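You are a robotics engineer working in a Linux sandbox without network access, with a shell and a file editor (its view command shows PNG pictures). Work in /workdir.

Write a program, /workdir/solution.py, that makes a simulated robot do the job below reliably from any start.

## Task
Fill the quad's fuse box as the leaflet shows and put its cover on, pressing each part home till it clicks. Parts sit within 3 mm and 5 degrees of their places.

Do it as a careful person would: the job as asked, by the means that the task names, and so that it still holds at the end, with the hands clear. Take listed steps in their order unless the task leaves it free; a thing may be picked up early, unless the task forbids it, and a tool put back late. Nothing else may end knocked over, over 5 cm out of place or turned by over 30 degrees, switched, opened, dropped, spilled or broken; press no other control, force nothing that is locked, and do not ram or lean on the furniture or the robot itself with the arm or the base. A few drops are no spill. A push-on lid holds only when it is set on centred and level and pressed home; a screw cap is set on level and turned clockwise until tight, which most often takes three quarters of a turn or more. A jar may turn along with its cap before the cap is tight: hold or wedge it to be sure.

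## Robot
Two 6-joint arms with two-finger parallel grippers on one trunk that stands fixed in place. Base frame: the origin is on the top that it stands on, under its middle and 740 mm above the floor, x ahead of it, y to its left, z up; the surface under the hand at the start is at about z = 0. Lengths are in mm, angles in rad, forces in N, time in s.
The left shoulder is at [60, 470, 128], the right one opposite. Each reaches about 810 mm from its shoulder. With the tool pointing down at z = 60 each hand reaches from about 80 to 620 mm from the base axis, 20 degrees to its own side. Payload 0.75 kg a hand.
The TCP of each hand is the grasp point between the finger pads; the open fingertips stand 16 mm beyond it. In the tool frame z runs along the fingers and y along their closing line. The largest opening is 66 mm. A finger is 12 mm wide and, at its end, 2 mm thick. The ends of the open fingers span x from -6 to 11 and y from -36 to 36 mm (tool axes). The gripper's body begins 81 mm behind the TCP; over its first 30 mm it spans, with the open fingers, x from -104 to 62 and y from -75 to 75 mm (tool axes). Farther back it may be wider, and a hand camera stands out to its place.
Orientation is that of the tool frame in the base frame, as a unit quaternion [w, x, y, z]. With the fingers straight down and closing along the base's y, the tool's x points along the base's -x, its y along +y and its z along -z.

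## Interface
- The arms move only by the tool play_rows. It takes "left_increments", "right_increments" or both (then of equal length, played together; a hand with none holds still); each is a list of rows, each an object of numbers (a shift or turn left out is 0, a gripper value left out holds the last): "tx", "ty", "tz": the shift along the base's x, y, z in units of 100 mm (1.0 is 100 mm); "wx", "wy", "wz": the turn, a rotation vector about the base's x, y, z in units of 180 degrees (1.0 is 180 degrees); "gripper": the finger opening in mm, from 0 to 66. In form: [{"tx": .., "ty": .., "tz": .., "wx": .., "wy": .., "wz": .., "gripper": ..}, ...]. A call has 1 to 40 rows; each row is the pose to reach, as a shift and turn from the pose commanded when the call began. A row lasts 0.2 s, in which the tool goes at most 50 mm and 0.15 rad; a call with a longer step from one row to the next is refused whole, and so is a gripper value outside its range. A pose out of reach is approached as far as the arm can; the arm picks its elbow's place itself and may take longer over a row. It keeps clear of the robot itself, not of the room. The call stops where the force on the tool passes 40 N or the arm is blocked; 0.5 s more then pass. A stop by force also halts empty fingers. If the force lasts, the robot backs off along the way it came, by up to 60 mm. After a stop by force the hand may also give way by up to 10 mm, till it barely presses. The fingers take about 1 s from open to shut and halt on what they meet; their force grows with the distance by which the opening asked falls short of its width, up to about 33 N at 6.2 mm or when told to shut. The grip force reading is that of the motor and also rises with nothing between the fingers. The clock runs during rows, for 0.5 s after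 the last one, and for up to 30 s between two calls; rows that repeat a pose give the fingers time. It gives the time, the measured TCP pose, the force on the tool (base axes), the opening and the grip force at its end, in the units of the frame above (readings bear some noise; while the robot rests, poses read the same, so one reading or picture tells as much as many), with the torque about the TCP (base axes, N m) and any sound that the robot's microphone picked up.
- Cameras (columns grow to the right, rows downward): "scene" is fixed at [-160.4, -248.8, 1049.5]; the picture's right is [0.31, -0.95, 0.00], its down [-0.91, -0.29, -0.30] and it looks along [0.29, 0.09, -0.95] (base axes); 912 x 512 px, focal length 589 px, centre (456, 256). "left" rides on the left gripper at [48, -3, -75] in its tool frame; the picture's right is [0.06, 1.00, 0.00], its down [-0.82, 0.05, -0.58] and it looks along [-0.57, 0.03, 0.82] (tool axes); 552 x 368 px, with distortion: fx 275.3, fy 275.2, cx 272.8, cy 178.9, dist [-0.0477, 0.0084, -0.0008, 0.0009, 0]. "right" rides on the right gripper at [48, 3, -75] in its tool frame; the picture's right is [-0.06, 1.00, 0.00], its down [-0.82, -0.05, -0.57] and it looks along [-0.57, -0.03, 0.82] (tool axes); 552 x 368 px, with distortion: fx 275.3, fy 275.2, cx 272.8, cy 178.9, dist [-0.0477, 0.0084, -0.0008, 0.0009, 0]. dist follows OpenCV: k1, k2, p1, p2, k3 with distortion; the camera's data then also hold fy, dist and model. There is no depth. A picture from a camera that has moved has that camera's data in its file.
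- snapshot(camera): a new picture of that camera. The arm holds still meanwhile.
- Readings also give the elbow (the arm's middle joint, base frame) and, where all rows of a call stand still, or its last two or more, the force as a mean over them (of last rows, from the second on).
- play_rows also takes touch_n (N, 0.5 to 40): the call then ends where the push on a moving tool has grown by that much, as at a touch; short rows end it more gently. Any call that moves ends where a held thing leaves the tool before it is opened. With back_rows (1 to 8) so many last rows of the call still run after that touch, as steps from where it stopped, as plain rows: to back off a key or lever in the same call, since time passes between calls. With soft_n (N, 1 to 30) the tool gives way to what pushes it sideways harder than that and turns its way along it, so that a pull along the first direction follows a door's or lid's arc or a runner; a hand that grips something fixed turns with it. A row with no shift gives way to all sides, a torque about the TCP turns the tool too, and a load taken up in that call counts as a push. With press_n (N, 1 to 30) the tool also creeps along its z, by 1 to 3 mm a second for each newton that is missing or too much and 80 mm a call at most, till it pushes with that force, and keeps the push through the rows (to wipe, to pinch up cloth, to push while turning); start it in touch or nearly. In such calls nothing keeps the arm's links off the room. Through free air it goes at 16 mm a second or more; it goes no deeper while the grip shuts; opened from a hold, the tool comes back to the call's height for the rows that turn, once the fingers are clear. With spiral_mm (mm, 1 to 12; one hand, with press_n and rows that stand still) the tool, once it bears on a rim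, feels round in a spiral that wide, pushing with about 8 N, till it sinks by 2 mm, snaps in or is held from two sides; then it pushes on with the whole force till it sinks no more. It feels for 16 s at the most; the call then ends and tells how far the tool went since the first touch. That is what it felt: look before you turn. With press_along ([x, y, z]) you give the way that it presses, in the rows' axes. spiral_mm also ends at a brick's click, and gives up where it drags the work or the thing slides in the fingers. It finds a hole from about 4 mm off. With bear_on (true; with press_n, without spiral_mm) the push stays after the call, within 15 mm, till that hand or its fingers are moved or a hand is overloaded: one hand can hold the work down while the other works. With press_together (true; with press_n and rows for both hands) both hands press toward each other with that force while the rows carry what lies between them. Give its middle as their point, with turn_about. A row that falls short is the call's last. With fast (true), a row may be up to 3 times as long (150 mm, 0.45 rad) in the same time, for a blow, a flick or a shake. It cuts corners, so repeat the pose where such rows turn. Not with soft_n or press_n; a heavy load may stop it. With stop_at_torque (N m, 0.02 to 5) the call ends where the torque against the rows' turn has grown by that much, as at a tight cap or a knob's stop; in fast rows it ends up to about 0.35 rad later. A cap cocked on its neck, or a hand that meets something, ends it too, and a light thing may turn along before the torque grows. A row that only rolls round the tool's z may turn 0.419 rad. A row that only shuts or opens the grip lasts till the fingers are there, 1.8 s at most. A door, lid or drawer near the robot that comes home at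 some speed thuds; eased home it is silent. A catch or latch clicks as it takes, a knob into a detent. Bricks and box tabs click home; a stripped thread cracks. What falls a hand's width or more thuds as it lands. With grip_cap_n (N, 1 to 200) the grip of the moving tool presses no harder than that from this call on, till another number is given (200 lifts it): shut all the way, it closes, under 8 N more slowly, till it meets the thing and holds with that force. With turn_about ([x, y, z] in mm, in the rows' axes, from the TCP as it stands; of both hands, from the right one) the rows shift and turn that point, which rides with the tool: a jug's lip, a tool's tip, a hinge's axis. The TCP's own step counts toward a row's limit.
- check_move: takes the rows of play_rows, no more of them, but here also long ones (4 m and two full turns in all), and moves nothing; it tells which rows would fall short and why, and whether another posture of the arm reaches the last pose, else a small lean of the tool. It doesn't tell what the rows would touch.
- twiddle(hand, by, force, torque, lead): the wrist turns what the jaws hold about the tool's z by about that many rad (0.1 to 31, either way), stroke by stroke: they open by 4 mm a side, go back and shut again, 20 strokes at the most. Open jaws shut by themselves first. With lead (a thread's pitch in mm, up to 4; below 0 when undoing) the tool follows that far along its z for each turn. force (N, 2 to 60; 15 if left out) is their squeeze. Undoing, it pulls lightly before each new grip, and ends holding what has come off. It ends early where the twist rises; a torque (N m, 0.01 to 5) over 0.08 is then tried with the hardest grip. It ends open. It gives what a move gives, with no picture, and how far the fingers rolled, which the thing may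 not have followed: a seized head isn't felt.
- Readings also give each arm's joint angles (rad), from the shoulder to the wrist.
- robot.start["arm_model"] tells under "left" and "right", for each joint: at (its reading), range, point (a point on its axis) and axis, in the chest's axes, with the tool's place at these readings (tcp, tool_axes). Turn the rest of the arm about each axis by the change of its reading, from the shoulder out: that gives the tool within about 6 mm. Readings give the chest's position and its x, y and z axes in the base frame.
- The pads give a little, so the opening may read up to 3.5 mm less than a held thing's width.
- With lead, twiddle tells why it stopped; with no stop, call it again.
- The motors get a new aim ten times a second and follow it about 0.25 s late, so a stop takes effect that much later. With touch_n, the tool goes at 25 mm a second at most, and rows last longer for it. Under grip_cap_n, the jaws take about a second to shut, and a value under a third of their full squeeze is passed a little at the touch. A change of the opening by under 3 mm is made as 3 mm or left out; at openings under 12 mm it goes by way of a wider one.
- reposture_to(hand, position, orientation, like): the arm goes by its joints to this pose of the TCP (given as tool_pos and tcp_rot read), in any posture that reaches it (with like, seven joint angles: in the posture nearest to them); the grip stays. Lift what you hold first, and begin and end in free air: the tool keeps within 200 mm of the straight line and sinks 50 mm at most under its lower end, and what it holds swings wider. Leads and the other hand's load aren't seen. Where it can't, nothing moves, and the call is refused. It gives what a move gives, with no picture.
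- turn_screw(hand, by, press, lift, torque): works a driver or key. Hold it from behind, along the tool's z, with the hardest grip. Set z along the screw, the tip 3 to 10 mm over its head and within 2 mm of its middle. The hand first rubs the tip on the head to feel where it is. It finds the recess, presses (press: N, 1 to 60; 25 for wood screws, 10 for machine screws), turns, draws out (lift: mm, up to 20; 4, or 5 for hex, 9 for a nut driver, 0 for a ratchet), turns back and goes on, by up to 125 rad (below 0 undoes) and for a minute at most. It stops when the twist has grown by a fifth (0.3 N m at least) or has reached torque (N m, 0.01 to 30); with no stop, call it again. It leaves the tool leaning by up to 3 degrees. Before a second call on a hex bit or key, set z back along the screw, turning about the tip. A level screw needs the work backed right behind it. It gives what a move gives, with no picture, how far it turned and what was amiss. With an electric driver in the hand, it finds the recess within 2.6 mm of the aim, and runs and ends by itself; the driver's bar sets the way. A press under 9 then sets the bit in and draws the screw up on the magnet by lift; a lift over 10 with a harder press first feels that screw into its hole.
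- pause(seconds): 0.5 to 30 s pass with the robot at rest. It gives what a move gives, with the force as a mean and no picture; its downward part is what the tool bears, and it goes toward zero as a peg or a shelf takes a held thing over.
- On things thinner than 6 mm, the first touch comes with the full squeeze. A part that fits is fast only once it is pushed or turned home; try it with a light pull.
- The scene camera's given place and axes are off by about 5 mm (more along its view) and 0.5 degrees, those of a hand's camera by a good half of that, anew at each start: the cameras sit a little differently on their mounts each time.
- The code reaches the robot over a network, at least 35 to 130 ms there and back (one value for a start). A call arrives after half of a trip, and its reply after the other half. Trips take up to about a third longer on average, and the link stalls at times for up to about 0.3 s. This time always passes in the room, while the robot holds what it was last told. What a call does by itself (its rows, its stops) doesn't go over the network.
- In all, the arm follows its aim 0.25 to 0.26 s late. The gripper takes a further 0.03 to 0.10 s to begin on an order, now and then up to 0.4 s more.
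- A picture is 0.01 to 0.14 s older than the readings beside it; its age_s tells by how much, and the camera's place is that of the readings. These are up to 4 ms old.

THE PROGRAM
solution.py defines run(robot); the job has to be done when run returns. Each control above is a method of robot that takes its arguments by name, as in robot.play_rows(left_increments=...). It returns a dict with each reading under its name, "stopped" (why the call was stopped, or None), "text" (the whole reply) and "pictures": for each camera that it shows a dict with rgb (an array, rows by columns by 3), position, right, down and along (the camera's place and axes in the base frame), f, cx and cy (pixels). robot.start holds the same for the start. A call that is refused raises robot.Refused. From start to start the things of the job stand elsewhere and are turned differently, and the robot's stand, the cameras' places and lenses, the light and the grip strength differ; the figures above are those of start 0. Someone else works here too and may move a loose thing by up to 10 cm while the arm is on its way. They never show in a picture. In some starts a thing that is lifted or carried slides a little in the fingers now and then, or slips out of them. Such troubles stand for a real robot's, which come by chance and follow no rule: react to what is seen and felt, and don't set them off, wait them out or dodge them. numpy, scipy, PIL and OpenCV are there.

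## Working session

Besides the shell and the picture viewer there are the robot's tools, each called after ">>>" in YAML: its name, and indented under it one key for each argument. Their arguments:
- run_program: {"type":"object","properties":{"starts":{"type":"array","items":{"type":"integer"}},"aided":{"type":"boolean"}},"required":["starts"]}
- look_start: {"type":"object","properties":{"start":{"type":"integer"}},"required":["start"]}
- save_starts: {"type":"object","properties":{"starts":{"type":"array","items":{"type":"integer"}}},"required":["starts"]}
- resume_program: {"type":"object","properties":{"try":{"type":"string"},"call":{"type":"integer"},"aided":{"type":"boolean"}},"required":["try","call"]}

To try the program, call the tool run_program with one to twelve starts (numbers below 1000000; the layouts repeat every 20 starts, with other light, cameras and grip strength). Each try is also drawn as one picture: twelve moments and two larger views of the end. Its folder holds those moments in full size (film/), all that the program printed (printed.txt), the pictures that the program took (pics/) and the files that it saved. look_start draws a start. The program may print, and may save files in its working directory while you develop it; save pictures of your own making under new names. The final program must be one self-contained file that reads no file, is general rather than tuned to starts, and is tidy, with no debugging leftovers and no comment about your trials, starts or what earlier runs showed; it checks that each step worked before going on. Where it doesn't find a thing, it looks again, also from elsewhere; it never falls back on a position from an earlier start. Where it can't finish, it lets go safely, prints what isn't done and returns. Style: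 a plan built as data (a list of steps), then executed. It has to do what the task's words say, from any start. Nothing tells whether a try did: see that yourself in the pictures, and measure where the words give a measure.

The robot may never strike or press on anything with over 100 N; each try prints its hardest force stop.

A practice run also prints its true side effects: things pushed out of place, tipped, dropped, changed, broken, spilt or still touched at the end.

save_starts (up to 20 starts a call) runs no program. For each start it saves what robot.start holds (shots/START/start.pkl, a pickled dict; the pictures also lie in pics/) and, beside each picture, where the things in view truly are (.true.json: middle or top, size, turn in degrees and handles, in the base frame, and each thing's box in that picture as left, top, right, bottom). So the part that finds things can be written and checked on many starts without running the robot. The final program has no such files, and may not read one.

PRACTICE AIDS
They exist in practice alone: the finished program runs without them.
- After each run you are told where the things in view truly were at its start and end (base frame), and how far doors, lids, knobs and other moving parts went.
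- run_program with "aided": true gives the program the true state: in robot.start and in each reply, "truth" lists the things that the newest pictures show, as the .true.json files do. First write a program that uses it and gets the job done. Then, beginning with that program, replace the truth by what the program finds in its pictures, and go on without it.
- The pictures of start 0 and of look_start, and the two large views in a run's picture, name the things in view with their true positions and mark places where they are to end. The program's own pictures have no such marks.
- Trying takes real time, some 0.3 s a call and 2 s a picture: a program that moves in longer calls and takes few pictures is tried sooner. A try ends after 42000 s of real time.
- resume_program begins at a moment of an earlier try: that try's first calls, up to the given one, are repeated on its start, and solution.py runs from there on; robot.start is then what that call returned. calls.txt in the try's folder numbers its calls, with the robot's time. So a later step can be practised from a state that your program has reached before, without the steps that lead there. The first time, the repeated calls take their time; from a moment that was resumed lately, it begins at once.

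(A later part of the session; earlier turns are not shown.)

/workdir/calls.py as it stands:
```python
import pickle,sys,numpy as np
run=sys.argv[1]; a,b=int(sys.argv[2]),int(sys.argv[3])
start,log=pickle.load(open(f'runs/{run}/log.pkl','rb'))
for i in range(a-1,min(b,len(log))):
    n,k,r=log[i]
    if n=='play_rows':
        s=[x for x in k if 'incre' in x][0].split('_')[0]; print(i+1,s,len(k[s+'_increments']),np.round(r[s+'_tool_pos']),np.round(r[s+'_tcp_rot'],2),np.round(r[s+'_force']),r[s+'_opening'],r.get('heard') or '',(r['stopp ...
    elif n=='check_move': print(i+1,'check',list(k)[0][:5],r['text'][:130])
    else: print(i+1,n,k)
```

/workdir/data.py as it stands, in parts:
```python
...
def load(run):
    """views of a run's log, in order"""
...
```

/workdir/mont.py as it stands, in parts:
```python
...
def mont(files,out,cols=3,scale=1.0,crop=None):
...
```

View /workdir/runs/038_start1150/film.png

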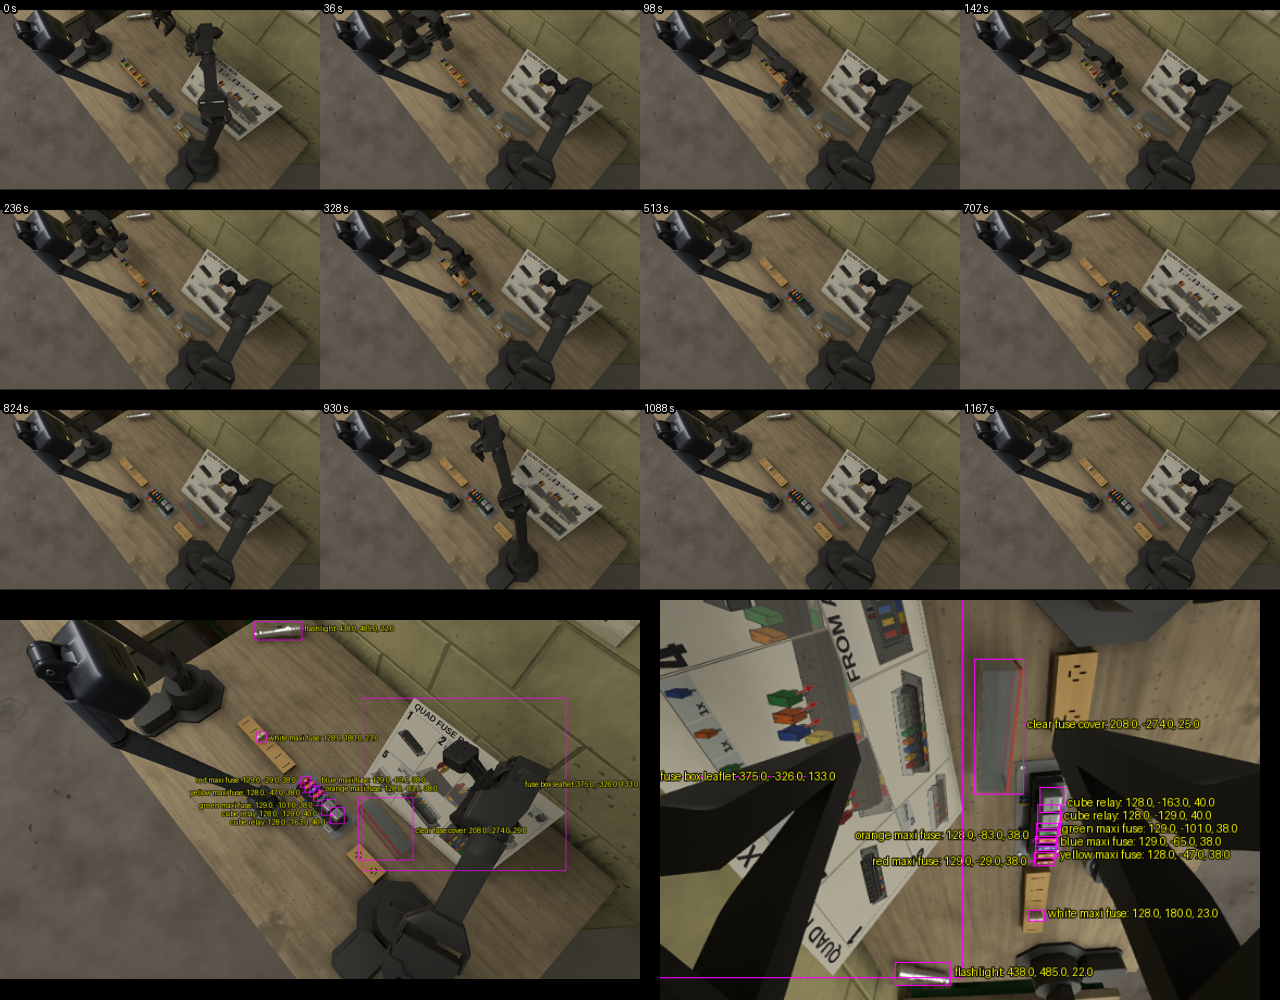

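```bash
cd /workdir && awk '$1>=425 && $1<=530' runs/038_start1150/notes.txt | cut -c1-220; ls runs/038_start1150 | tail -30; ls runs/038_start1150/pics | tail -60 | tr '\n' ' '; python calls.py 038_start1150 440 462; cat dbg.py; cat mont.py; cat ed.py
```

```text
425 relaxed [-0.1 0.1] h 0.2 [-0.3 0. 0.1] [2. 1. 5.] ([128.0, -163.0, 40.0], 0, -90.0)
426 feel lamps relay s 0.71 S [-0. 0. 0.6 -0.6 0.2 -0.4] 26.9
426 clicked [-0.1 0.1] h 0.2 [-0.3 0. 0.1] [2. 1. 5.] ([128.0, -163.0, 40.0], 0, -90.0)
431 survey cover None None [(np.float64(0.81), 192, -315), (np.float64(0.81), 192, -315)]
435 see fuse box m 2.24 w 4 sl 0/0 [ 2.2 -0.8 -0.2 -0.1 -0.4 -0. ]
438 see cover m 0.90 w 18 sl 0/0 [ -6.9 -12.5 -5.9 -1.7 1.1 2.1]
441 see cover m 0.92 w 4 sl 0/0 [ 0.9 -1.5 3.1 1.2 -0.7 0.2]
443 see cover m 0.93 w 4 sl 0/0 [ 0.3 1.3 -0.1 -0.2 -0.1 -0. ]
451 feel cover s 0.95 [-0.1 -1.2 -0.1 0.1 0.1 -0.1] 49.0
451 lifted [ 50.8 -223.8] h 43.8 [ 0.7 -0.6 13.9] [ 0. 0. -3.] ([190.0, -324.0, 87.0], 0, -76.0)
452 fault it slipped out of the fingers
458 see fuse box m 2.23 w 4 sl 0/0 [ 0.3 -0. -0.9 -0.2 0. 0. ]
461 see cover m -1.00 w 4 sl 0/0 [ 2.4 1.8 -0.1 -1. -3.4 0.2]
461 see cover m -1.00 w 18 sl 0/0 [ 2.5 1.9 -0.1 -1.3 -3.5 0.2]
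461 fault the cover isn't where it was seen
465 survey cover None None []
467 survey cover right (220, 250, 15) []
469 survey cover right (300, 450, 15) []
471 survey cover right (380, 250, 15) []
474 survey cover left (220, 50, 0) [(np.float64(0.59), 246, -269), (np.float64(0.57), 247, -308)]
476 survey cover left (380, 50, 0) []
479 survey cover right (220, 50, 0) []
480 SHORT an: row 2 (row 2: joint 5 at its end (1 is at the shoulder); short by 10.0 mm and 0.0 rad)
481 survey cover right (380, 50, 0) []
484 survey cover left (220, 250, 15) []
486 survey cover left (380, 250, 15) []
488 survey cover left (300, 450, 15) []
488 fault the cover is nowhere to be seen
493 see fuse box m 2.22 w 4 sl 0/0 [ 0.2 -0.3 -0.8 -0. 0.4 0.4]
496 see cover m -1.00 w 18 sl 0/0 [ 0.2 4.8 -1. -1.3 -0.1 0.5]
496 fault the cover isn't where it was seen
500 survey cover None None []
502 survey cover right (220, 250, 15) []
504 survey cover right (300, 450, 15) []
506 survey cover right (380, 250, 15) []
509 survey cover left (220, 50, 0) [(np.float64(0.57), 247, -276), (np.float64(0.57), 246, -261), (np.float64(0.59), 247, -302)]
511 survey cover left (380, 50, 0) []
514 survey cover right (220, 50, 0) []
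516 survey cover right (380, 50, 0) []
519 survey cover left (220, 250, 15) []
521 survey cover left (380, 250, 15) []
523 survey cover left (300, 450, 15) []
523 fault the cover is nowhere to be seen
528 see fuse box m 2.20 w 4 sl 0/0 [ 0.2 0.2 1.6 0.2 0.4 -0.1]
d401_see.jpg
d403_feel.jpg
d403_see.jpg
d405_feel.jpg
d405_see.jpg
d407_feel.jpg
d407_see.jpg
d416_feel.jpg
d426_feel.jpg
d435_see.jpg
d438_see.jpg
d441_see.jpg
d443_see.jpg
d451_feel.jpg
d458_see.jpg
d461_see.jpg
d493_see.jpg
d496_see.jpg
d528_see.jpg
d531_see.jpg
d563_see.jpg
d566_see.jpg
film
film.png
log.pkl
notes.pkl
notes.txt
pics
printed.txt
solution.py
570_left.json 570_left.png 572_left.json 572_left.png 574_left.json 574_left.png 579_right.json 579_right.png 582_right.json 582_right.png 587_scene.json 587_scene.png 589_right.json 589_right.png 591_right.json 591_right.png 593_right.json 593_right.png 596_left.json 596_left.png 598_left.json 598_left.png 601_right.json 601_right.png 604_right.json 604_right.png 607_left.json 607_left.png 609_left.json 609_left.png 611_left.json 611_left.png 616_right.json 616_right.png 619_right.json 619_right.png 623_scene.json 623_scene.png 625_right.json 625_right.png 627_right.json 627_right.png 629_right.json 629_right.png 632_left.json 632_left.png 634_left.json 634_left.png 637_right.json 637_right.png 639_right.json 639_right.png 643_left.json 643_left.png 645_left.json 645_left.png 647_left.json 647_left.png 649_scene.json 649_scene.png 440 right 7 [ 188. -328.   71.] [ 0.02  0.8  -0.6   0.  ] [1. 1. 2.] 66.0  
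441 snapshot {'camera': 'right'}
442 right 4 [ 187. -327.   50.] [ 0.01  0.8  -0.6   0.  ] [-0.  0.  2.] 66.0  
443 snapshot {'camera': 'right'}
444 right 3 [ 186. -324.   38.] [ 0.   0.8 -0.6  0. ] [0. 0. 2.] 66.0  
445 right 2 [ 186. -323.   37.] [ 0.01  0.8  -0.6   0.  ] [-1. -3. -1.] 66.0  
446 right 2 [ 187. -322.   38.] [ 0.   0.8 -0.6  0. ] [ 0. -0. -3.] 66.0  
447 right 1 [ 188. -322.   39.] [ 0.   0.8 -0.6  0. ] [-0.  1.  0.] 49.0  
448 right 2 [ 187. -323.   45.] [ 0.01  0.8  -0.6   0.  ] [ 0. -0. -5.] 49.0  
449 right 3 [ 187. -320.   56.] [ 0.01  0.8  -0.6   0.  ] [-0. -0. -4.] 49.0  
450 right 6 [ 189. -321.  102.] [ 0.   0.8 -0.6  0. ] [ 0.  0. -3.] 49.0  
451 snapshot {'camera': 'right'}
452 right 12 [ 154. -188.  121.] [ 0.01  0.76 -0.65  0.01] [-0. -2.  0.] 0.0  stopped in row 7 (right hand): the held thing left the tool; the commanded pose is now the measured one
453 right 4 [ 154. -190.  131.] [ 0.01  0.76 -0.65  0.01] [-0.  1. -2.] 0.0  
454 right 6 [ 155. -188.  175.] [ 0.01  0.76 -0.65  0.01] [-0. -0. -3.] 0.0  
455 check right every row is in reach
456 right 5 [ 131. -125.  143.] [-0.02  0.72 -0.69 -0.03] [-0. -4. -2.] 66.0  
457 right 2 [ 131. -120.  130.] [-0.03  0.72 -0.69 -0.03] [-0.  1.  2.] 66.0  
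458 snapshot {'camera': 'right'}
459 right 12 [ 193. -344.  144.] [-0.02  0.8  -0.6  -0.04] [3. 3. 0.] 66.0  
460 right 2 [ 196. -349.  129.] [-0.02  0.8  -0.6  -0.03] [-1.  0.  2.] 66.0  
461 snapshot {'camera': 'right'}
462 right 4 [ 195. -350.  138.] [-0.02  0.8  -0.6  -0.03] [ 0.  1. -2.] 66.0  


import pickle, os
np.set_printoptions(precision=2,suppress=True,linewidth=220)
class Rec:
    def __init__(s,robot): s.r=robot; s.start=robot.start; s.Refused=robot.Refused; s.log=[]; s.f=open('log.tmp','wb')
    def __getattr__(s,n):
        def f(**k):
            r=getattr(s.r,n)(**k); s.log.append(n); pickle.dump((n,k,r),s.f); return r
        return f
    def save(s):
        s.f.close(); f=open('log.tmp','rb'); pickle.dump((s.start,[pickle.load(f) for _ in s.log]),open('log.pkl','wb')); os.remove('log.tmp')
def draw(view,items,name,s=2):
    im=cv2.resize((255*(view.rgb/255.)**.75).astype(np.uint8),None,fx=s,fy=s,interpolation=cv2.INTER_CUBIC)
    for k,(pose,blocks) in enumerate(items):
        edges=block_edges(view,pose,blocks,2.5) if isinstance(blocks,list) else blocks
        here,al,n,_=edge_frames(view,pose,*edges)
        for p,a in zip(here,al):
            if abs(p).max()<2000: cv2.line(im,tuple((((p-a*1.+.5)*s-.5)*16).astype(int).tolist()),tuple((((p+a*1.+.5)*s-.5)*16).astype(int).tolist()),[(0,255,255),(255,0,255),(255,255,255)][k%3],1,cv2.LINE_AA,4)
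    if name: cv2.imwrite(name+".jpg",im[...,::-1])
    return im
def pd(T):
    u=untwist(T); return np.r_[u[:3],np.degrees(u[3:])]
import sys
from PIL import Image, ImageDraw
def mont(files,out,cols=3,scale=1.0,crop=None):
    ims=[]
    for f in files:
        im=Image.open(f).convert('RGB') if isinstance(f,str) else Image.fromarray(f)
        if crop: im=im.crop(crop)
        im=im.resize((int(im.width*scale),int(im.height*scale)),Image.LANCZOS)
        if isinstance(f,str): ImageDraw.Draw(im).text((3,3),f.split('/')[-1],fill=(255,255,0))
        ims.append(im)
    w=max(i.width for i in ims);h=max(i.height for i in ims)
    cols=min(cols,len(ims))
    W=Image.new('RGB',(w*cols,h*((len(ims)+cols-1)//cols)))
    for i,im in enumerate(ims): W.paste(im,((i%cols)*w,(i//cols)*h))
    W.save(out)
if __name__=='__main__':
    mont(sys.argv[4:],sys.argv[1],int(sys.argv[2]),float(sys.argv[3]))
def rep(f,a,b,n=1):
    p='/workdir/src/'+f if not f.endswith('dev.py') else '/workdir/'+f
    s=open(p).read(); assert s.count(a)>=1,('missing',a[:60]); assert n!=1 or s.count(a)==1,('many',a[:60])
    open(p,'w').write(s.replace(a,b))
```

```bash
cd /workdir && ls runs/038_start1150/pics | grep png | sed -n '95,120p' | tr '\n' ' '; python - <<'E'
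import pickle,numpy as np
from mont import mont
start,log=pickle.load(open('runs/038_start1150/log.pkl','rb'))
ims=[]
for i in (451,461,467,469,474,479):
    n,k,r=log[i-1]; ims.append(np.asarray(list(r['pictures'].values())[0]['rgb']))
    print(i,[ (t['centre'],t['tilt'],t['yaw']) for t in r['truth'] if 'cover' in t['name']])
mont(ims,'/tmp/m.png',2,1.3)
print([t for t in log[460][2]['truth'] if 'cover' in t['name']])
E
grep -h "FAULT.*slipped\|slipped" runs/*/printed.txt | wc -l; grep -l "slipped" runs/*/printed.txt | tr '\n' ' '
```

```text
517_right.png 519_right.png 522_left.png 524_left.png 528_right.png 530_right.png 533_left.png 535_left.png 537_left.png 542_right.png 546_right.png 550_scene.png 552_right.png 554_right.png 556_right.png 559_left.png 561_left.png 565_right.png 567_right.png 570_left.png 572_left.png 574_left.png 579_right.png 582_right.png 587_scene.png 589_right.png 451 [([190.0, -324.0, 87.0], 0, -76.0)]
461 [([208.0, -274.0, 25.0], 90, -96.0)]
467 [([208.0, -274.0, 25.0], 90, -96.0)]
469 [([208.0, -274.0, 25.0], 90, -96.0)]
474 [([208.0, -274.0, 25.0], 90, -96.0)]
479 [([208.0, -274.0, 25.0], 90, -96.0)]
[{'name': 'clear fuse cover', 'centre': [208.0, -274.0, 25.0], 'size': [174.0, 50.0, 46.0], 'yaw': -96.0, 'tilt': 90, 'foot_top_z': [0.0, 50.0]}]
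13
runs/022_start27/printed.txt runs/022_start34/printed.txt runs/023_start1000/printed.txt runs/028_start1025/printed.txt runs/030_start1020/printed.txt runs/031_start1007/printed.txt runs/033_start1065/printed.txt runs/033_start1074/printed.txt runs/034_start1089/printed.txt runs/036_start1134/printed.txt runs/038_start1150/printed.txt 
```

View /tmp/m.png

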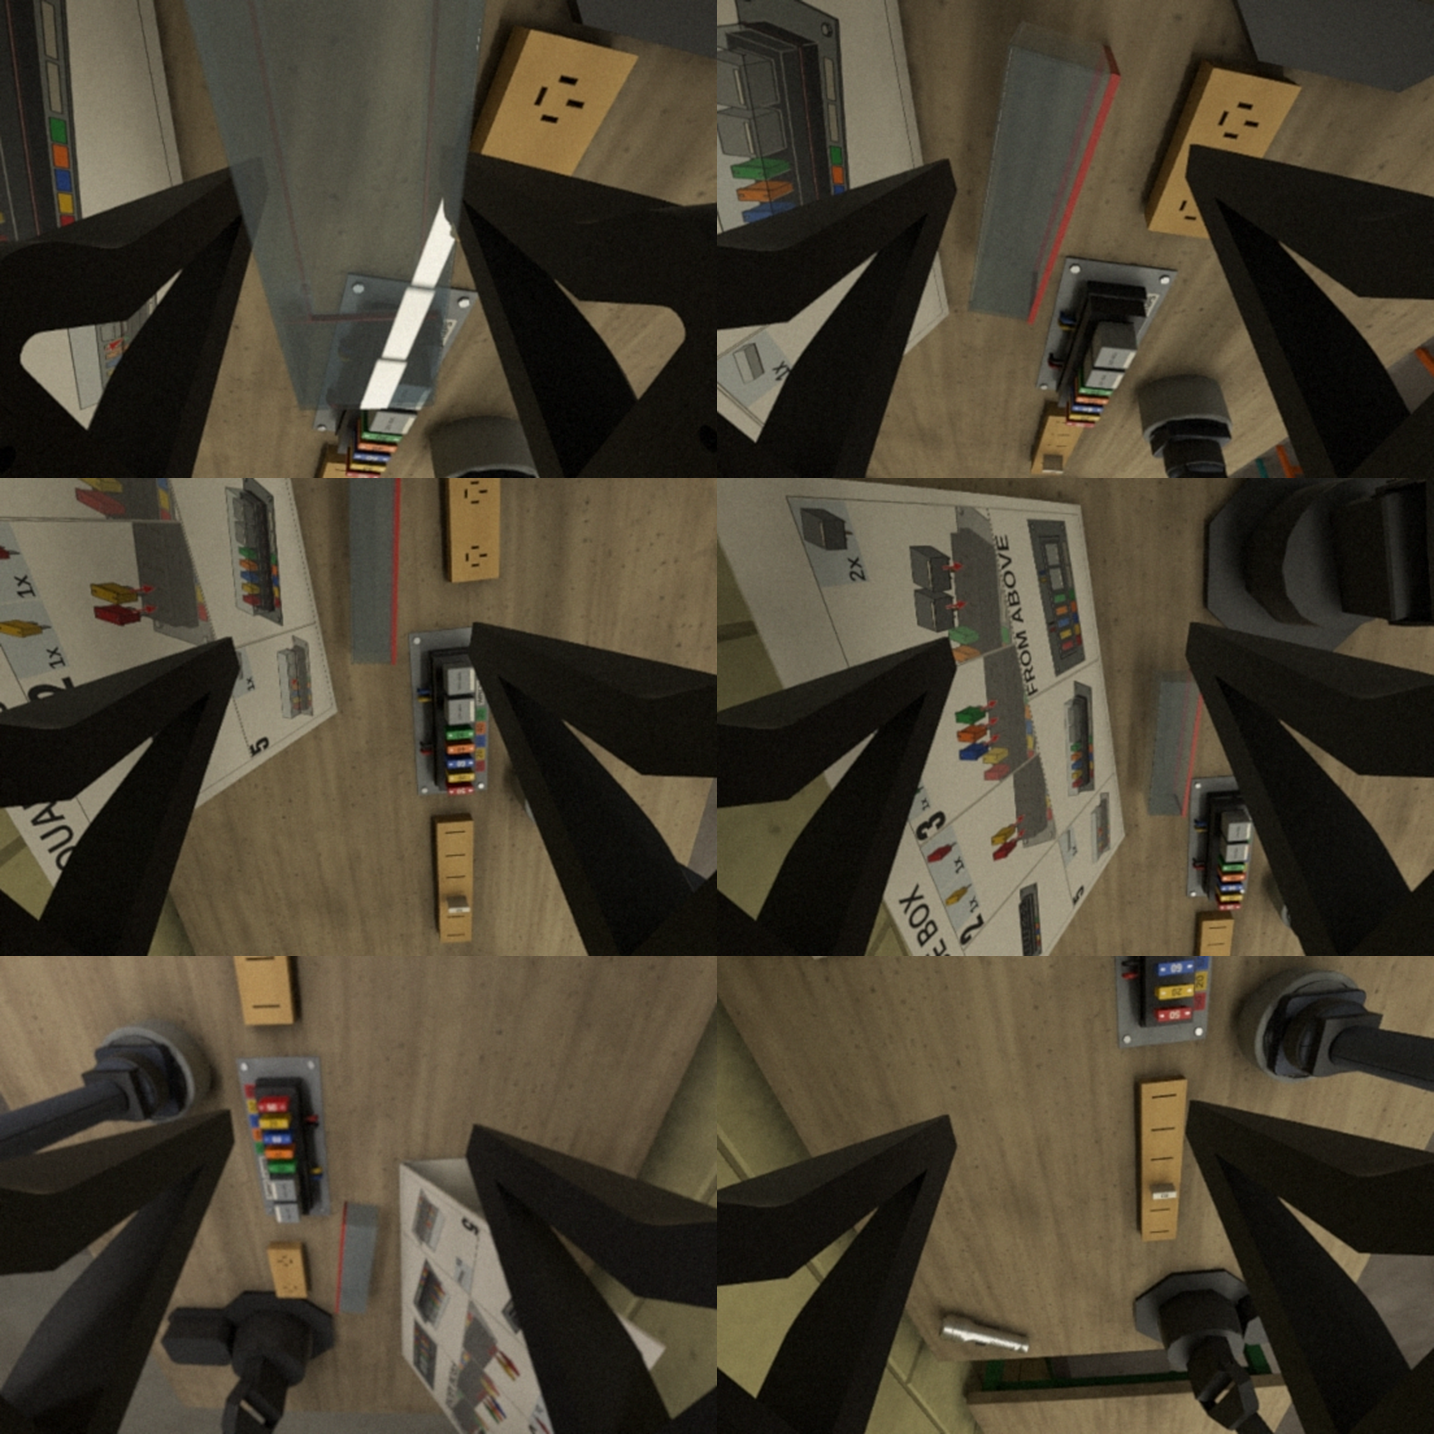

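```bash
cd /workdir && for f in $(grep -l "slipped" runs/*/printed.txt); do d=$(dirname $f); echo "== $d: $(tail -2 $f | head -1 | cut -c1-90)"; grep -B2 "fault.*slipped" $d/notes.txt | cut -c1-170; done; ls runs | wc -l; ls runs | cut -c1-3 | uniq -c | tr '\n' ' '
```

```text
== runs/022_start27:     return max(self.parts)
490 feel lamps relay s 0.81 [ 0. -0.9 -1.2 -0.5 -0.1 0. ] 26.8
490 lifted [ -9.4 -176.6] h 42.9 [ 0.5 -0.8 -0.3] [ 0. 0. -4.] ([106.0, -340.0, 87.0], 0, -91.0)
491 fault it slipped out of the fingers
== runs/022_start34: Stopped: the fuse box isn't where it was seen. Not done: fit the winch relay, fit the lamp
430 clicked [-0.7 -0.1] h 0.9 [1.8 0.2 0.1] [1. 1. 0.] ([278.0, -179.0, 41.0], 2, -90.0)
430 fault it sits crooked
432 fault it slipped out of the fingers
== runs/023_start1000: Stopped: there is no relay left. Not done: fit the lamps relay, find the cover, fit the co
381 feel lamps relay s 0.85 [-0.2 1.9 0.8 -1.1 0.4 0. ] 26.9
381 lifted [ -20.2 -177.7] h 44.5 [ 0.2 0.5 -0.4] [ 1. -0. -3.]
382 fault it slipped out of the fingers
== runs/028_start1025: Stopped: there is no relay left. Not done: fit the lamps relay, find the cover, fit the co
305 feel winch relay s 0.88 [-0.9 2.8 1.2 0.2 0.3 -0.1] 26.8
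305 lifted [ -26.1 -142.2] h 37.5 [0.4 1. 0.6] [ 1. 0. -3.]
306 fault it slipped out of the fingers
== runs/030_start1020: The fuse box is filled and covered.
268 see dropped relay m 0.87 w 4 sl 0/0 [-0.4 0.7 1.1 -0.2 -1.2 0.9]
270 see dropped relay m 0.71 w 4 sl 0/0 [ 0.2 -0.1 0.3 -0.8 0. -0.7]
277 fault it slipped out of the fingers
--
509 see dropped relay m 0.97 w 4 sl 0/0 [ 0.1 -0.9 1.6 -1. -0.7 0.5]
511 see dropped relay m 0.91 w 4 sl 0/0 [-0.5 0. -0.5 -1.6 0.5 0.6]
518 fault it slipped out of the fingers
== runs/031_start1007: The fuse box is filled and covered.
491 see dropped relay m 0.84 w 4 sl 0/0 [ 0.9 -1.3 3.2 1.6 -3.4 -0.7]
493 see dropped relay m 0.77 w 4 sl 0/0 [-0.7 -0.3 -0.1 0. 0.4 -0.1]
498 fault it slipped out of the fingers
== runs/033_start1065: The fuse box is filled and covered.
358 feel lamps relay s 0.85 [-0.1 2.4 -0.3 -0.3 0.3 0.1] 26.8
358 lifted [ -26.8 -166.5] h 41.4 [1.7 1.6 0.9] [ 0. 0. -2.]
359 fault it slipped out of the fingers
== runs/033_start1074: The fuse box is filled and covered.
424 see cover m 0.89 w 4 sl 0/0 [1.8 3.1 1.7 0.2 0.1 0.4]
426 see cover m 0.97 w 4 sl 0/0 [ 0.3 1.5 0.7 -0.2 -0.1 0.2]
432 fault it slipped out of the fingers
== runs/034_start1089: The fuse box is filled and covered.
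649 see cover m 0.96 w 4 sl 0/0 [-6.2 2.2 1.5 0.8 0.5 0.5]
651 see cover m 0.95 w 4 sl 0/0 [-1.4 0. 0. 0.1 -0. 0. ]
656 fault it slipped out of the fingers
--
668 see cover m 0.96 w 4 sl 0/0 [-4.2 -2.4 0.6 0.4 -0.2 0.4]
670 see cover m 0.94 w 4 sl 0/0 [-2. 0.4 1.3 -0.3 -0.3 0. ]
675 fault it slipped out of the fingers
== runs/036_start1134: The fuse box is filled and covered.
240 see dropped relay m 0.86 w 4 sl 0/0 [-0.7 1. -0.9 0.7 0.5 0.7]
242 see dropped relay m 0.80 w 4 sl 0/0 [ 0.8 1.5 -2.1 0.3 -1.5 0.6]
251 fault it slipped out of the fingers
== runs/038_start1150: Stopped: the cover is nowhere to be seen. Not done: fit the cover
451 feel cover s 0.95 [-0.1 -1.2 -0.1 0.1 0.1 -0.1] 49.0
451 lifted [ 50.8 -223.8] h 43.8 [ 0.7 -0.6 13.9] [ 0. 0. -3.] ([190.0, -324.0, 87.0], 0, -76.0)
452 fault it slipped out of the fingers
202
      1 002       2 003       1 004       1 005      12 006       2 007       1 008       1 009       2 010       1 011       1 012       1 013       1 014       1 015       6 016       8 017       8 018       6 019       1 020       2 021       3 022      12 023       1 024      10 025       1 026       6 027      12 028       8 029       4 030      12 031      12 032      12 033      12 034      12 035       8 036      12 037       6 038 
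```

```bash
cd /workdir && echo 1168; awk '$1>=295 && $1<=365' runs/038_start1168/notes.txt | cut -c1-150; grep "survey relay" runs/038_start1168/notes.txt | cut -c1-200;  echo 1148; awk '$1<=60' runs/038_start1148/notes.txt | sed 's/np.float64//g' | cut -c1-170; awk '$1>=250 && $1<=300' runs/038_start1148/notes.txt | cut -c1-150; python calls.py 038_start1148 253 270
```

```text
1168
295 sink [-0.3 0.1] [-0.4 0. ] h 2.3 [ 0.1 0.1 -0.1] [ 0. 7. 12.] ([127.0, -65.0, 41.0], 0, -90.0)
296 sink [-0.4 0.1] [-0.3 0.1] h 2.3 [ 0.2 -0.2 -0.1] [ 3. -5. 8.] ([127.0, -65.0, 41.0], 0, -90.0)
297 sink [-0.3 0.2] [-0.2 -0. ] h 2.3 [-0.2 -0.3 -0. ] [ 2. -4. 10.] ([127.0, -65.0, 41.0], 0, -90.0)
298 sink [-0.3 0.1] [-0.2 0.2] h -1.8 [ 0.5 0.2 -0.1] [-1. 8. 16.] snap ([127.0, -65.0, 37.0], 0, -90.0)
299 relaxed [0.1 0.3] h -1.5 [ 0.5 0.2 -0.1] [ 1. -2. -2.] ([127.0, -65.0, 38.0], 0, -90.0)
300 feel blue fuse s 0.70 [-0.1 -2.2 0.2 -3.9 0. -0.2] 28.1
300 clicked [-0. -0.9] h -0.8 [-1.8 0.2 -0. ] [ 1. -2. -2.] ([127.0, -65.0, 38.0], 0, -90.0)
308 see fuse box m 2.61 w 18 sl 8/8 [ 8.3 7.4 2. 0.4 -2.7 -0.1]
311 see relay rack m 1.79 w 18 sl 0/0 [-16.8 -4.1 0.5 -1. -2.2 3. ]
311 fault it stands the other way round
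318 see fuse box m 2.66 w 4 sl 7/7 [-1.7 0.4 0.1 -0.1 0.1 0.1]
319 SHORT an: row 35 (row 35: joint 6 at its end (1 is at the shoulder); short by 6.0 mm and 0.122 rad)
320 SHORT an: row 2 (row 2: joint 6 at its end (1 is at the shoulder); short by 7.0 mm and 0.087 rad)
321 see relay rack m 1.82 w 18 sl 0/0 [11.6 -8.7 -1.2 2.1 3.2 3.4]
321 fault it stands the other way round
327 see fuse box m 2.57 w 4 sl 8/8 [ 3. 1.1 1.2 0.4 -0.4 -0.2]
330 see relay rack m 1.75 w 18 sl 0/0 [-16.2 -3. 1.3 -1. -3.1 3. ]
330 fault it stands the other way round
342 see fuse box m 2.58 w 4 sl 7/7 [-1.4 -0.4 -0.3 -0.1 0.1 0.1]
343 SHORT an: row 33 (row 33: joint 6 at its end (1 is at the shoulder); short by 5.0 mm and 0.087 rad)
344 SHORT an: row 2 (row 2: joint 6 at its end (1 is at the shoulder); short by 3.0 mm and 0.052 rad)
345 see relay rack m 1.81 w 18 sl 0/0 [11.6 -5.8 -1. 2.1 2.3 3.3]
345 fault it stands the other way round
351 see fuse box m 2.57 w 4 sl 7/7 [-1.3 -0.3 -0.7 -0.1 0.3 0.1]
354 see relay rack m 1.76 w 18 sl 0/0 [-18. -5.5 -0.3 -1.3 -2. 2.8]
357 see relay rack m 1.75 w 4 sl 0/0 [-1. 4.3 2.3 1.1 -0.4 0.4]
359 see relay rack m 1.85 w 4 sl 0/0 [-2.4 1.4 -0.2 0.1 0.2 0.5]
365 feel winch relay s 0.86 [-0.1 1. -0.5 0.4 -0. -0.3] 26.8
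365 lifted [ -28.1 -151.1] h 50.5 [-0.4 0.4 -0.3] [ 1. 0. -3.] ([98.0, -279.0, 88.0], 1, -90.0)
5 survey relay rack None None []
5 survey relay rack left (220, 250, 15) []
8 survey relay rack right (220, 250, 15) [(0.82, 127, -311), (0.69, 119, -367)]
1148
3 survey fuse box None None [(0.86, 133, -99)]
3 survey fuse rack None None [(0.55, 111, -200)]
5 survey fuse rack left (220, 250, 15) [(0.56, 113, 100), (0.6, 111, 56)]
8 survey fuse rack right (220, 250, 15) [(0.66, 170, 72), (0.63, 166, 15), (0.84, 174, 141)]
8 survey relay rack None None []
8 survey relay rack left (220, 250, 15) []
8 survey relay rack right (220, 250, 15) [(0.79, 126, -311), (0.67, 128, -371)]
11 survey relay rack left (220, 50, 0) [(0.62, 61, -292), (0.67, 57, -309)]
14 survey relay rack right (220, 50, 0) []
17 survey relay rack left (300, 450, 15) []
20 survey relay rack right (300, 450, 15) []
23 survey relay rack left (380, 250, 15) []
26 survey relay rack right (380, 250, 15) [(0.85, 124, -308)]
31 colours {-100: 'blue', -60: 'green', -20: 'orange', 20: 'yellow', 60: 'red', 100: 'white'} 0.78 [-51. -62. 14.] [-1. 0.78 -1. -1. -1. -1. -1. -1. -1. -1. ]
35 colours None -1.0 [ -41. -120. 22.] [-1. -1. -1. -1. -1. -1. -1. -1. -1. -1.]
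39 colours None -1.0 [-52. -68. 11.] [-1. -1. -1. -1. -1. -1. -1. -1. -1. -1.]
39 fault the fuse rack isn't where it was seen
43 survey fuse rack None None []
45 survey fuse rack right (220, 50, 0) [(0.6, 156, 82), (0.59, 154, 42)]
48 survey fuse rack left (220, 250, 15) [(0.55, 112, 98), (0.56, 110, 55)]
50 survey fuse rack left (220, 50, 0) []
53 survey fuse rack right (380, 50, 0) [(0.82, 164, 153), (0.87, 169, 101), (0.82, 160, 168)]
56 survey fuse rack left (380, 250, 15) [(0.75, 115, 136)]
57 SHORT n: row 3 (row 3: joint 5 at its end (1 is at the shoulder); short by 12.0 mm and 0.017 rad)
58 survey fuse rack left (380, 50, 0) [(0.57, 122, 178), (0.75, 119, 140)]
252 feel orange fuse s 0.81 S [ 0.1 -0.1 1.4 -8.8 -0.6 -1. ] 28.1
252 see fuse box m 2.54 w 2.5 sl 10/10 [ 3.3 -2.7 1.3 -0. -0.9 -0.9]
252 hover [-4.1 16.9] h 54.2 [0.4 0.8 0.8] [0. 2. 1.] ([124.0, -66.0, 92.0], 1, -89.0)
257 feel orange fuse s 0.77 S [ 0.1 -0.1 1.2 -8.5 -0.5 -1.1] 28.1
257 see fuse box m 2.55 w 2.5 sl 10/10 [ 0.3 3.5 -8.1 1.3 0.5 0. ]
257 hover [-2.4 9.7] h 55.2 [-1.4 -0.6 -0.1] [-0. -1. -2.] ([126.0, -73.0, 91.0], 2, -90.0)
259 SHORT n: row 2 (row 2: the arm is stretched; short by 10.0 mm and 0.017 rad)
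261 fault the hand doesn't get there
263 SHORT n: row 4 (row 4: the arm is stretched; short by 12.0 mm and 0.017 rad)
269 fault the hand doesn't get there
275 SHORT n: row 2 (row 2: the arm is stretched; short by 12.0 mm and 0.017 rad)
278 feel orange fuse s 0.81 S [ 0.1 -0.1 1.7 -8.8 -0.6 -1. ] 28.1
278 see fuse box m 2.53 w 2.5 sl 10/10 [ 0. -3. 7.4 -1. -0.8 0.1]
278 hover [-1. 18.3] h 53.6 [ 0.7 0.7 -0.2] [-0. -2. -1.] ([127.0, -65.0, 92.0], 1, -90.0)
283 feel orange fuse s 0.79 S [ 0.1 -0.1 1.8 -8.8 -0.5 -1. ] 28.0
283 see fuse box m 2.54 w 2.5 sl 11/11 [ -0.8 6.9 -10.8 2.1 1. -0.1]
283 hover [-1.1 4.7] h 53.2 [-2.6 -1. -0.3] [ 1. -1. -2.] ([126.0, -78.0, 93.0], 3, -90.0)
288 feel orange fuse s 0.79 S [ 0. -0.1 1.9 -8.8 -0.5 -1. ] 28.0
288 see fuse box m 2.56 w 1 sl 9/9 [ 2.4 -6.1 10.6 -2.2 -0.5 0.2]
288 hover [-3.5 11.8] h 18.2 [ 1.6 0.3 -0.5] [0. 2. 1.] ([124.0, -72.0, 56.0], 2, -90.0)
290 SHORT n: row 3 (row 3: the arm is stretched; short by 11.0 mm and 0.017 rad)
293 feel orange fuse s 0.72 [ 0. 0.3 4.1 -8.4 -0.3 -0.8] 28.0
293 see fuse box m 2.63 w 1 sl 10/10 [-0.7 -0.7 1.3 -0.2 -0.4 0.1]
293 hover [0.9 3.4] h 26.8 [-0.7 0.3 -0.1] [0. 0. 1.] ([129.0, -79.0, 65.0], 1, -90.0)
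294 sink [0. 0.] [1.1 7.6] h 10.0 [ 1.2 -0.2 -0.1] [-0. -6. 3.] ([128.0, -78.0, 50.0], 1, -90.0)
295 sink [0. 0.] [-0.2 4.3] h 2.4 [ 1.1 0.3 -0.1] [ 1. -1. -2.] ([127.0, -89.0, 59.0], 3, -90.0)
296 feel orange fuse s 0.82 S [-0. 0.3 4.2 -8.5 -0.2 -0.7] 28.0
297 sink [-0.2 2.3] [-0.1 -1.6] h 10.0 [-0.9 0.1 0.1] [-0. -0. 0.] ([127.0, -85.0, 50.0], 1, -90.0)
298 sink [-0.1 1.9] [-1.3 -0.8] h 23.7 [-1.7 -0.1 -0.2] [ 1. -4. -1.] ([126.0, -80.0, 54.0], 2, -90.0)
299 fault it came out of its seat again
253 left 3 [123. -81. 110.] [-0.07  0.69  0.72  0.01] [-0. -0.  2.] 28.1  
254 left 3 [122. -80. 102.] [-0.07  0.69  0.72  0.02] [-1.  3. -0.] 28.1  
255 left 3 [125. -81. 103.] [-0.07  0.69  0.72  0.02] [-0. -1. -1.] 28.1  
256 left 3 [123. -79. 110.] [-0.07  0.69  0.72  0.02] [-0. -1. -2.] 28.1  
257 snapshot {'camera': 'left'}
258 left 5 [124. -81.  73.] [-0.09  0.69  0.72  0.03] [-0.  3. -0.] 28.1  
259 left 3 [124. -84.  78.] [-0.08  0.69  0.72  0.02] [ 1. -3.  4.] 28.1  
260 left 2 [121. -83.  85.] [-0.08  0.69  0.72  0.02] [ 0. -1. -1.] 28.1  
261 left 2 [121. -80.  72.] [-0.09  0.69  0.72  0.03] [ 1. -3.  9.] 28.1  
262 left 4 [124. -80.  87.] [-0.08  0.69  0.72  0.02] [ 0. -2. -2.] 28.1  
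263 left 6 [123. -71. 104.] [-0.09  0.69  0.72  0.03] [-0. -1. -2.] 28.1  
264 left 3 [124. -66. 141.] [-0.07  0.69  0.72  0.01] [ 1. -9.  2.] 28.1  
265 left 3 [126. -73. 116.] [-0.07  0.69  0.72  0.02] [ 0. -2.  0.] 28.1  
266 left 3 [123. -68.  98.] [-0.09  0.69  0.72  0.03] [ 0. -1. -1.] 28.1  
267 left 5 [124. -70. 131.] [-0.07  0.69  0.72  0.01] [ 0.  1. -1.] 28.1  
268 left 4 [125. -73. 106.] [-0.08  0.69  0.72  0.02] [-0. -2.  0.] 28.1  
269 left 4 [125. -72. 128.] [-0.07  0.69  0.72  0.01] [-1.  2. -1.] 28.1  
270 left 4 [124. -66. 108.] [-0.09  0.69  0.72  0.03] [ 1. -8.  2.] 28.1  
```

```bash
cd /workdir && python mont.py /tmp/m.png 2 0.62 runs/038_start1168/d311_see.jpg runs/038_start1168/d321_see.jpg runs/038_start1168/d330_see.jpg runs/038_start1168/d354_see.jpg; python - <<'E'
import pickle,numpy as np
from mont import mont
start,log=pickle.load(open('runs/038_start1168/log.pkl','rb'))
ims=[np.asarray(list(log[i-1][2]['pictures'].values())[0]['rgb']) for i in (311,354,357,359)]
mont(ims,'/tmp/m2.png',2,2.5,crop=(150,30,410,230))
E
grep -c "other way round" runs/*/printed.txt | grep -v ':0'
```

```text
runs/038_start1168/printed.txt:4
```

View /tmp/m.png

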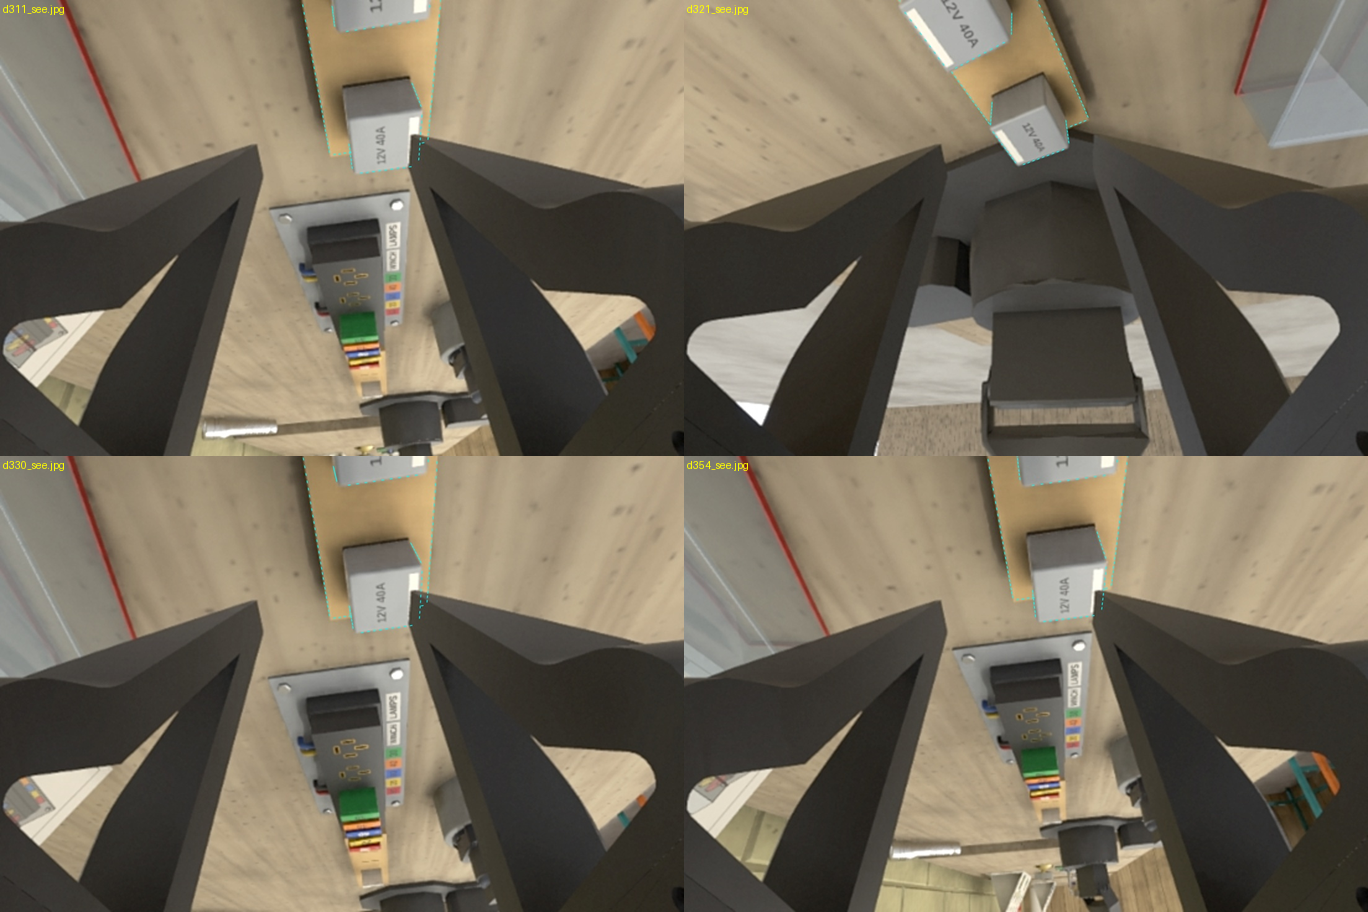

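View /tmp/m2.png

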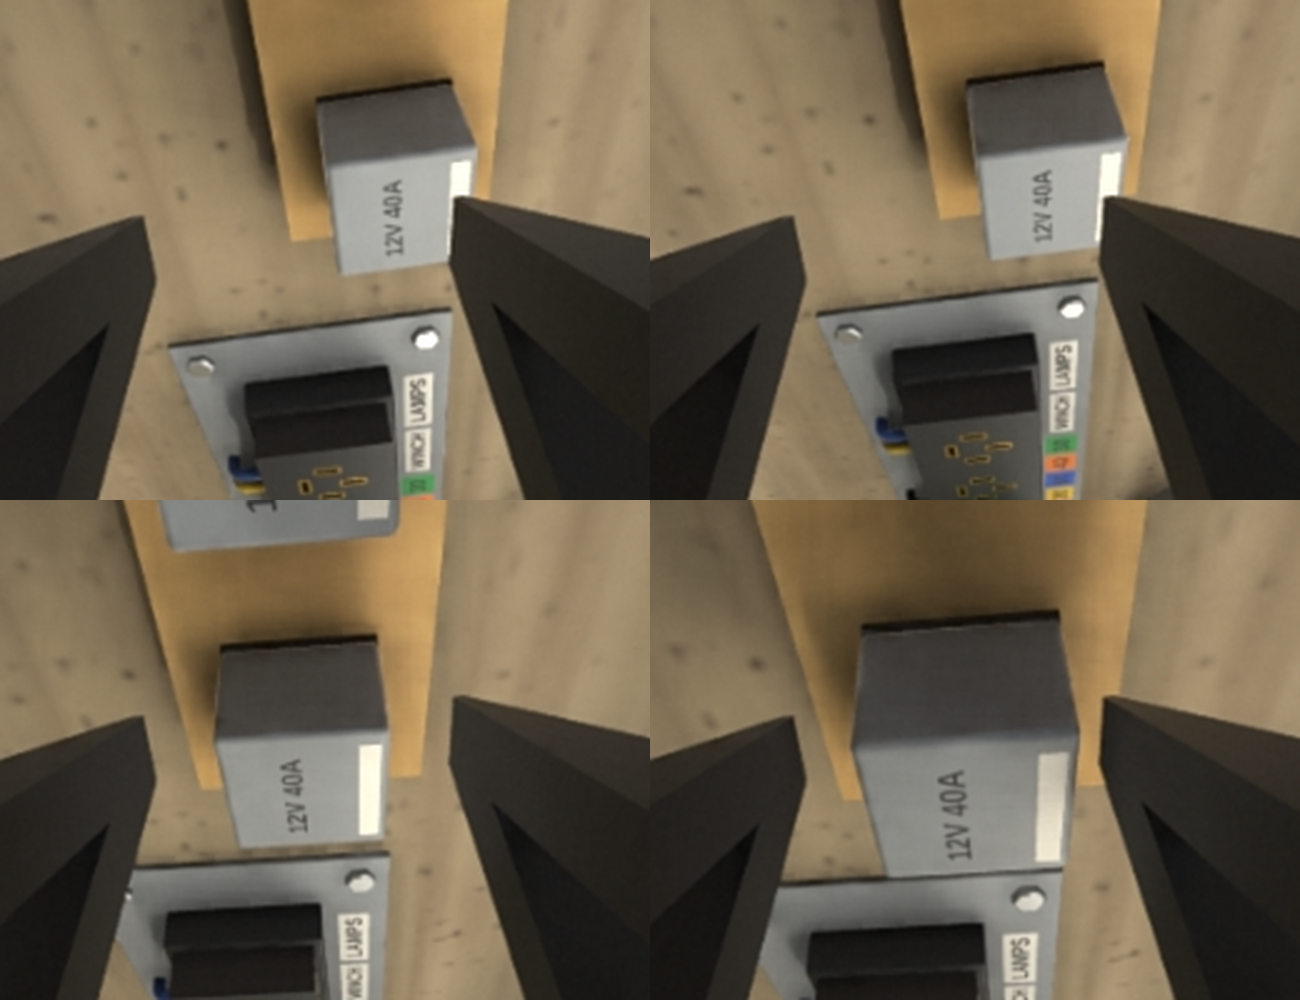

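```bash
cd /workdir && python - <<'E'
import pickle,numpy as np,glob
np.set_printoptions(precision=2,suppress=True,linewidth=200)
start,log=pickle.load(open('runs/038_start1148/log.pkl','rb'))
m=start['arm_model']['left']; print(m['range']); print(np.array(m['point'])); print(start['chest position'])
for i in range(222,302):
    n,k,r=log[i-1]
    if n=='check_move': print(i,'check',r['text'][:200].replace('\n',' '))
    elif n=='play_rows' and (i<232 or 246<i<275): print(i,np.round(r['left_tool_pos']),np.array(r['left_joint angles']))
E
grep -c "stretched" runs/03[1-8]*/notes.txt | grep -v ':0'; grep -h "FAULT" runs/03[1-8]*/printed.txt | sed 's/^[0-9]* FAULT //' | cut -c1-50 | sort | uniq -c | sort -rn
```

```text
[[-3.05433, 3.05433], [-1.81514, 1.22173], [0.0, 0.0], [0.03491, 3.10669], [-3.05433, 3.05433], [-1.8326, 2.19911], [-3.05433, 3.05433]]
[[ 60.  470.  -48. ]
 [ 60.  470.    0. ]
 [ 60.  470.    0. ]
 [156.  345.2 262.2]
 [277.3 187.5 282.7]
 [338.  108.7 292.9]
 [337.2 109.6 188.1]]
[-0.2, -0.0, 128.2]
223 [ 123. -105.   65.] [ 1.43  0.87  0.    0.74  0.08  1.48 -0.09]
224 [ 123. -106.   80.] [ 1.44  0.87  0.    0.7   0.08  1.52 -0.09]
225 [ 123. -106.  123.] [ 1.43  0.89  0.    0.5   0.08  1.68 -0.07]
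226 check every row is in reach
227 [127. -69. 152.] [ 1.42  0.74  0.    0.7   0.09  1.71 -0.09]
228 [126. -71. 137.] [ 1.42  0.72  0.    0.78  0.08  1.63 -0.09]
230 [136.  68. 135.] [ 1.35  0.18  0.    1.65  0.07  1.28 -0.15]
231 [139.  69. 112.] [ 1.35  0.2   0.    1.7   0.07  1.21 -0.16]
247 [120. -70. 126.] [ 1.43  0.91  0.    0.47  0.08  1.89 -0.07]
248 [123. -74. 118.] [ 1.43  1.02  0.    0.28  0.08  1.98 -0.06]
249 [122. -76. 120.] [ 1.43  1.03  0.    0.25  0.09  1.99 -0.06]
250 [123. -75. 126.] [ 1.43  1.05  0.    0.2   0.09  2.03 -0.06]
251 [121. -75. 116.] [ 1.43  1.03  0.    0.26  0.09  1.99 -0.06]
253 [123. -81. 110.] [ 1.44  1.03  0.    0.28  0.07  1.95 -0.08]
254 [122. -80. 102.] [ 1.44  1.05  0.    0.27  0.07  1.96 -0.08]
255 [125. -81. 103.] [ 1.43  1.08  0.    0.21  0.07  1.98 -0.08]
256 [123. -79. 110.] [ 1.44  1.07  0.    0.21  0.07  2.   -0.07]
258 [124. -81.  73.] [ 1.43  1.11  0.    0.25  0.07  1.95 -0.08]
259 [124. -84.  78.] [ 1.43  1.08  0.    0.29  0.07  1.92 -0.08]
260 [121. -83.  85.] [ 1.44  1.11  0.    0.21  0.07  1.97 -0.08]
261 [121. -80.  72.] [ 1.44  1.07  0.    0.33  0.07  1.91 -0.08]
262 [124. -80.  87.] [ 1.43  1.09  0.    0.25  0.07  1.96 -0.08]
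263 [123. -71. 104.] [ 1.43  1.06  0.    0.24  0.08  2.02 -0.08]
264 [124. -66. 141.] [ 1.43  0.9   0.    0.43  0.07  1.93 -0.09]
265 [126. -73. 116.] [ 1.43  0.96  0.    0.4   0.07  1.91 -0.08]
266 [123. -68.  98.] [ 1.43  0.97  0.    0.46  0.07  1.9  -0.09]
267 [124. -70. 131.] [ 1.43  0.94  0.    0.38  0.07  1.94 -0.08]
268 [125. -73. 106.] [ 1.43  1.    0.    0.36  0.07  1.94 -0.09]
269 [125. -72. 128.] [ 1.43  1.    0.    0.27  0.07  2.   -0.08]
270 [124. -66. 108.] [ 1.43  0.96  0.    0.43  0.07  1.93 -0.09]
271 [125. -54. 163.] [ 1.42  0.94  0.    0.29  0.07  2.08 -0.08]
272 [122. -70. 134.] [ 1.43  1.    0.    0.27  0.07  2.01 -0.08]
273 [126. -72. 111.] [ 1.43  1.03  0.    0.29  0.07  1.98 -0.09]
274 [124. -72. 111.] [ 1.43  1.07  0.    0.2   0.08  2.04 -0.07]
runs/031_start1003/notes.txt:1
runs/031_start1008/notes.txt:3
runs/034_start1089/notes.txt:1
runs/038_start1148/notes.txt:5
     40 the dropped relay isn't where it was seen
     38 a relay was dropped and is nowhere to be seen
     15 the hand bumped into something
     12 the fuse box isn't where it was seen
     11 the hand doesn't get there
     11 stopped in row 4 (right hand): the force on the to
     10 the fuse rack isn't where it was seen
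      8 the cover isn't where it was seen
      8 stopped in row 3 (right hand): the force on the to
      8 it sat crooked
      7 stopped in row 2 (right hand): the force on the to
      7 it slipped out of the fingers
      6 the relay rack isn't where it was seen
      4 the fuse rack has been moved
      4 the cover is nowhere to be seen
      4 it stands the other way round
      3 the fingers didn't close on it
      3 the cover has been moved
      3 it moved in the fingers
      3 it doesn't find its way in
      3 it came out of its seat again
      2 the relay rack is nowhere to be seen
      2 stopped in row 11 (right hand): the force on the t
      2 it doesn't show clearly in the fingers
      1 it doesn't click
      1 it caught on the box's edge
```

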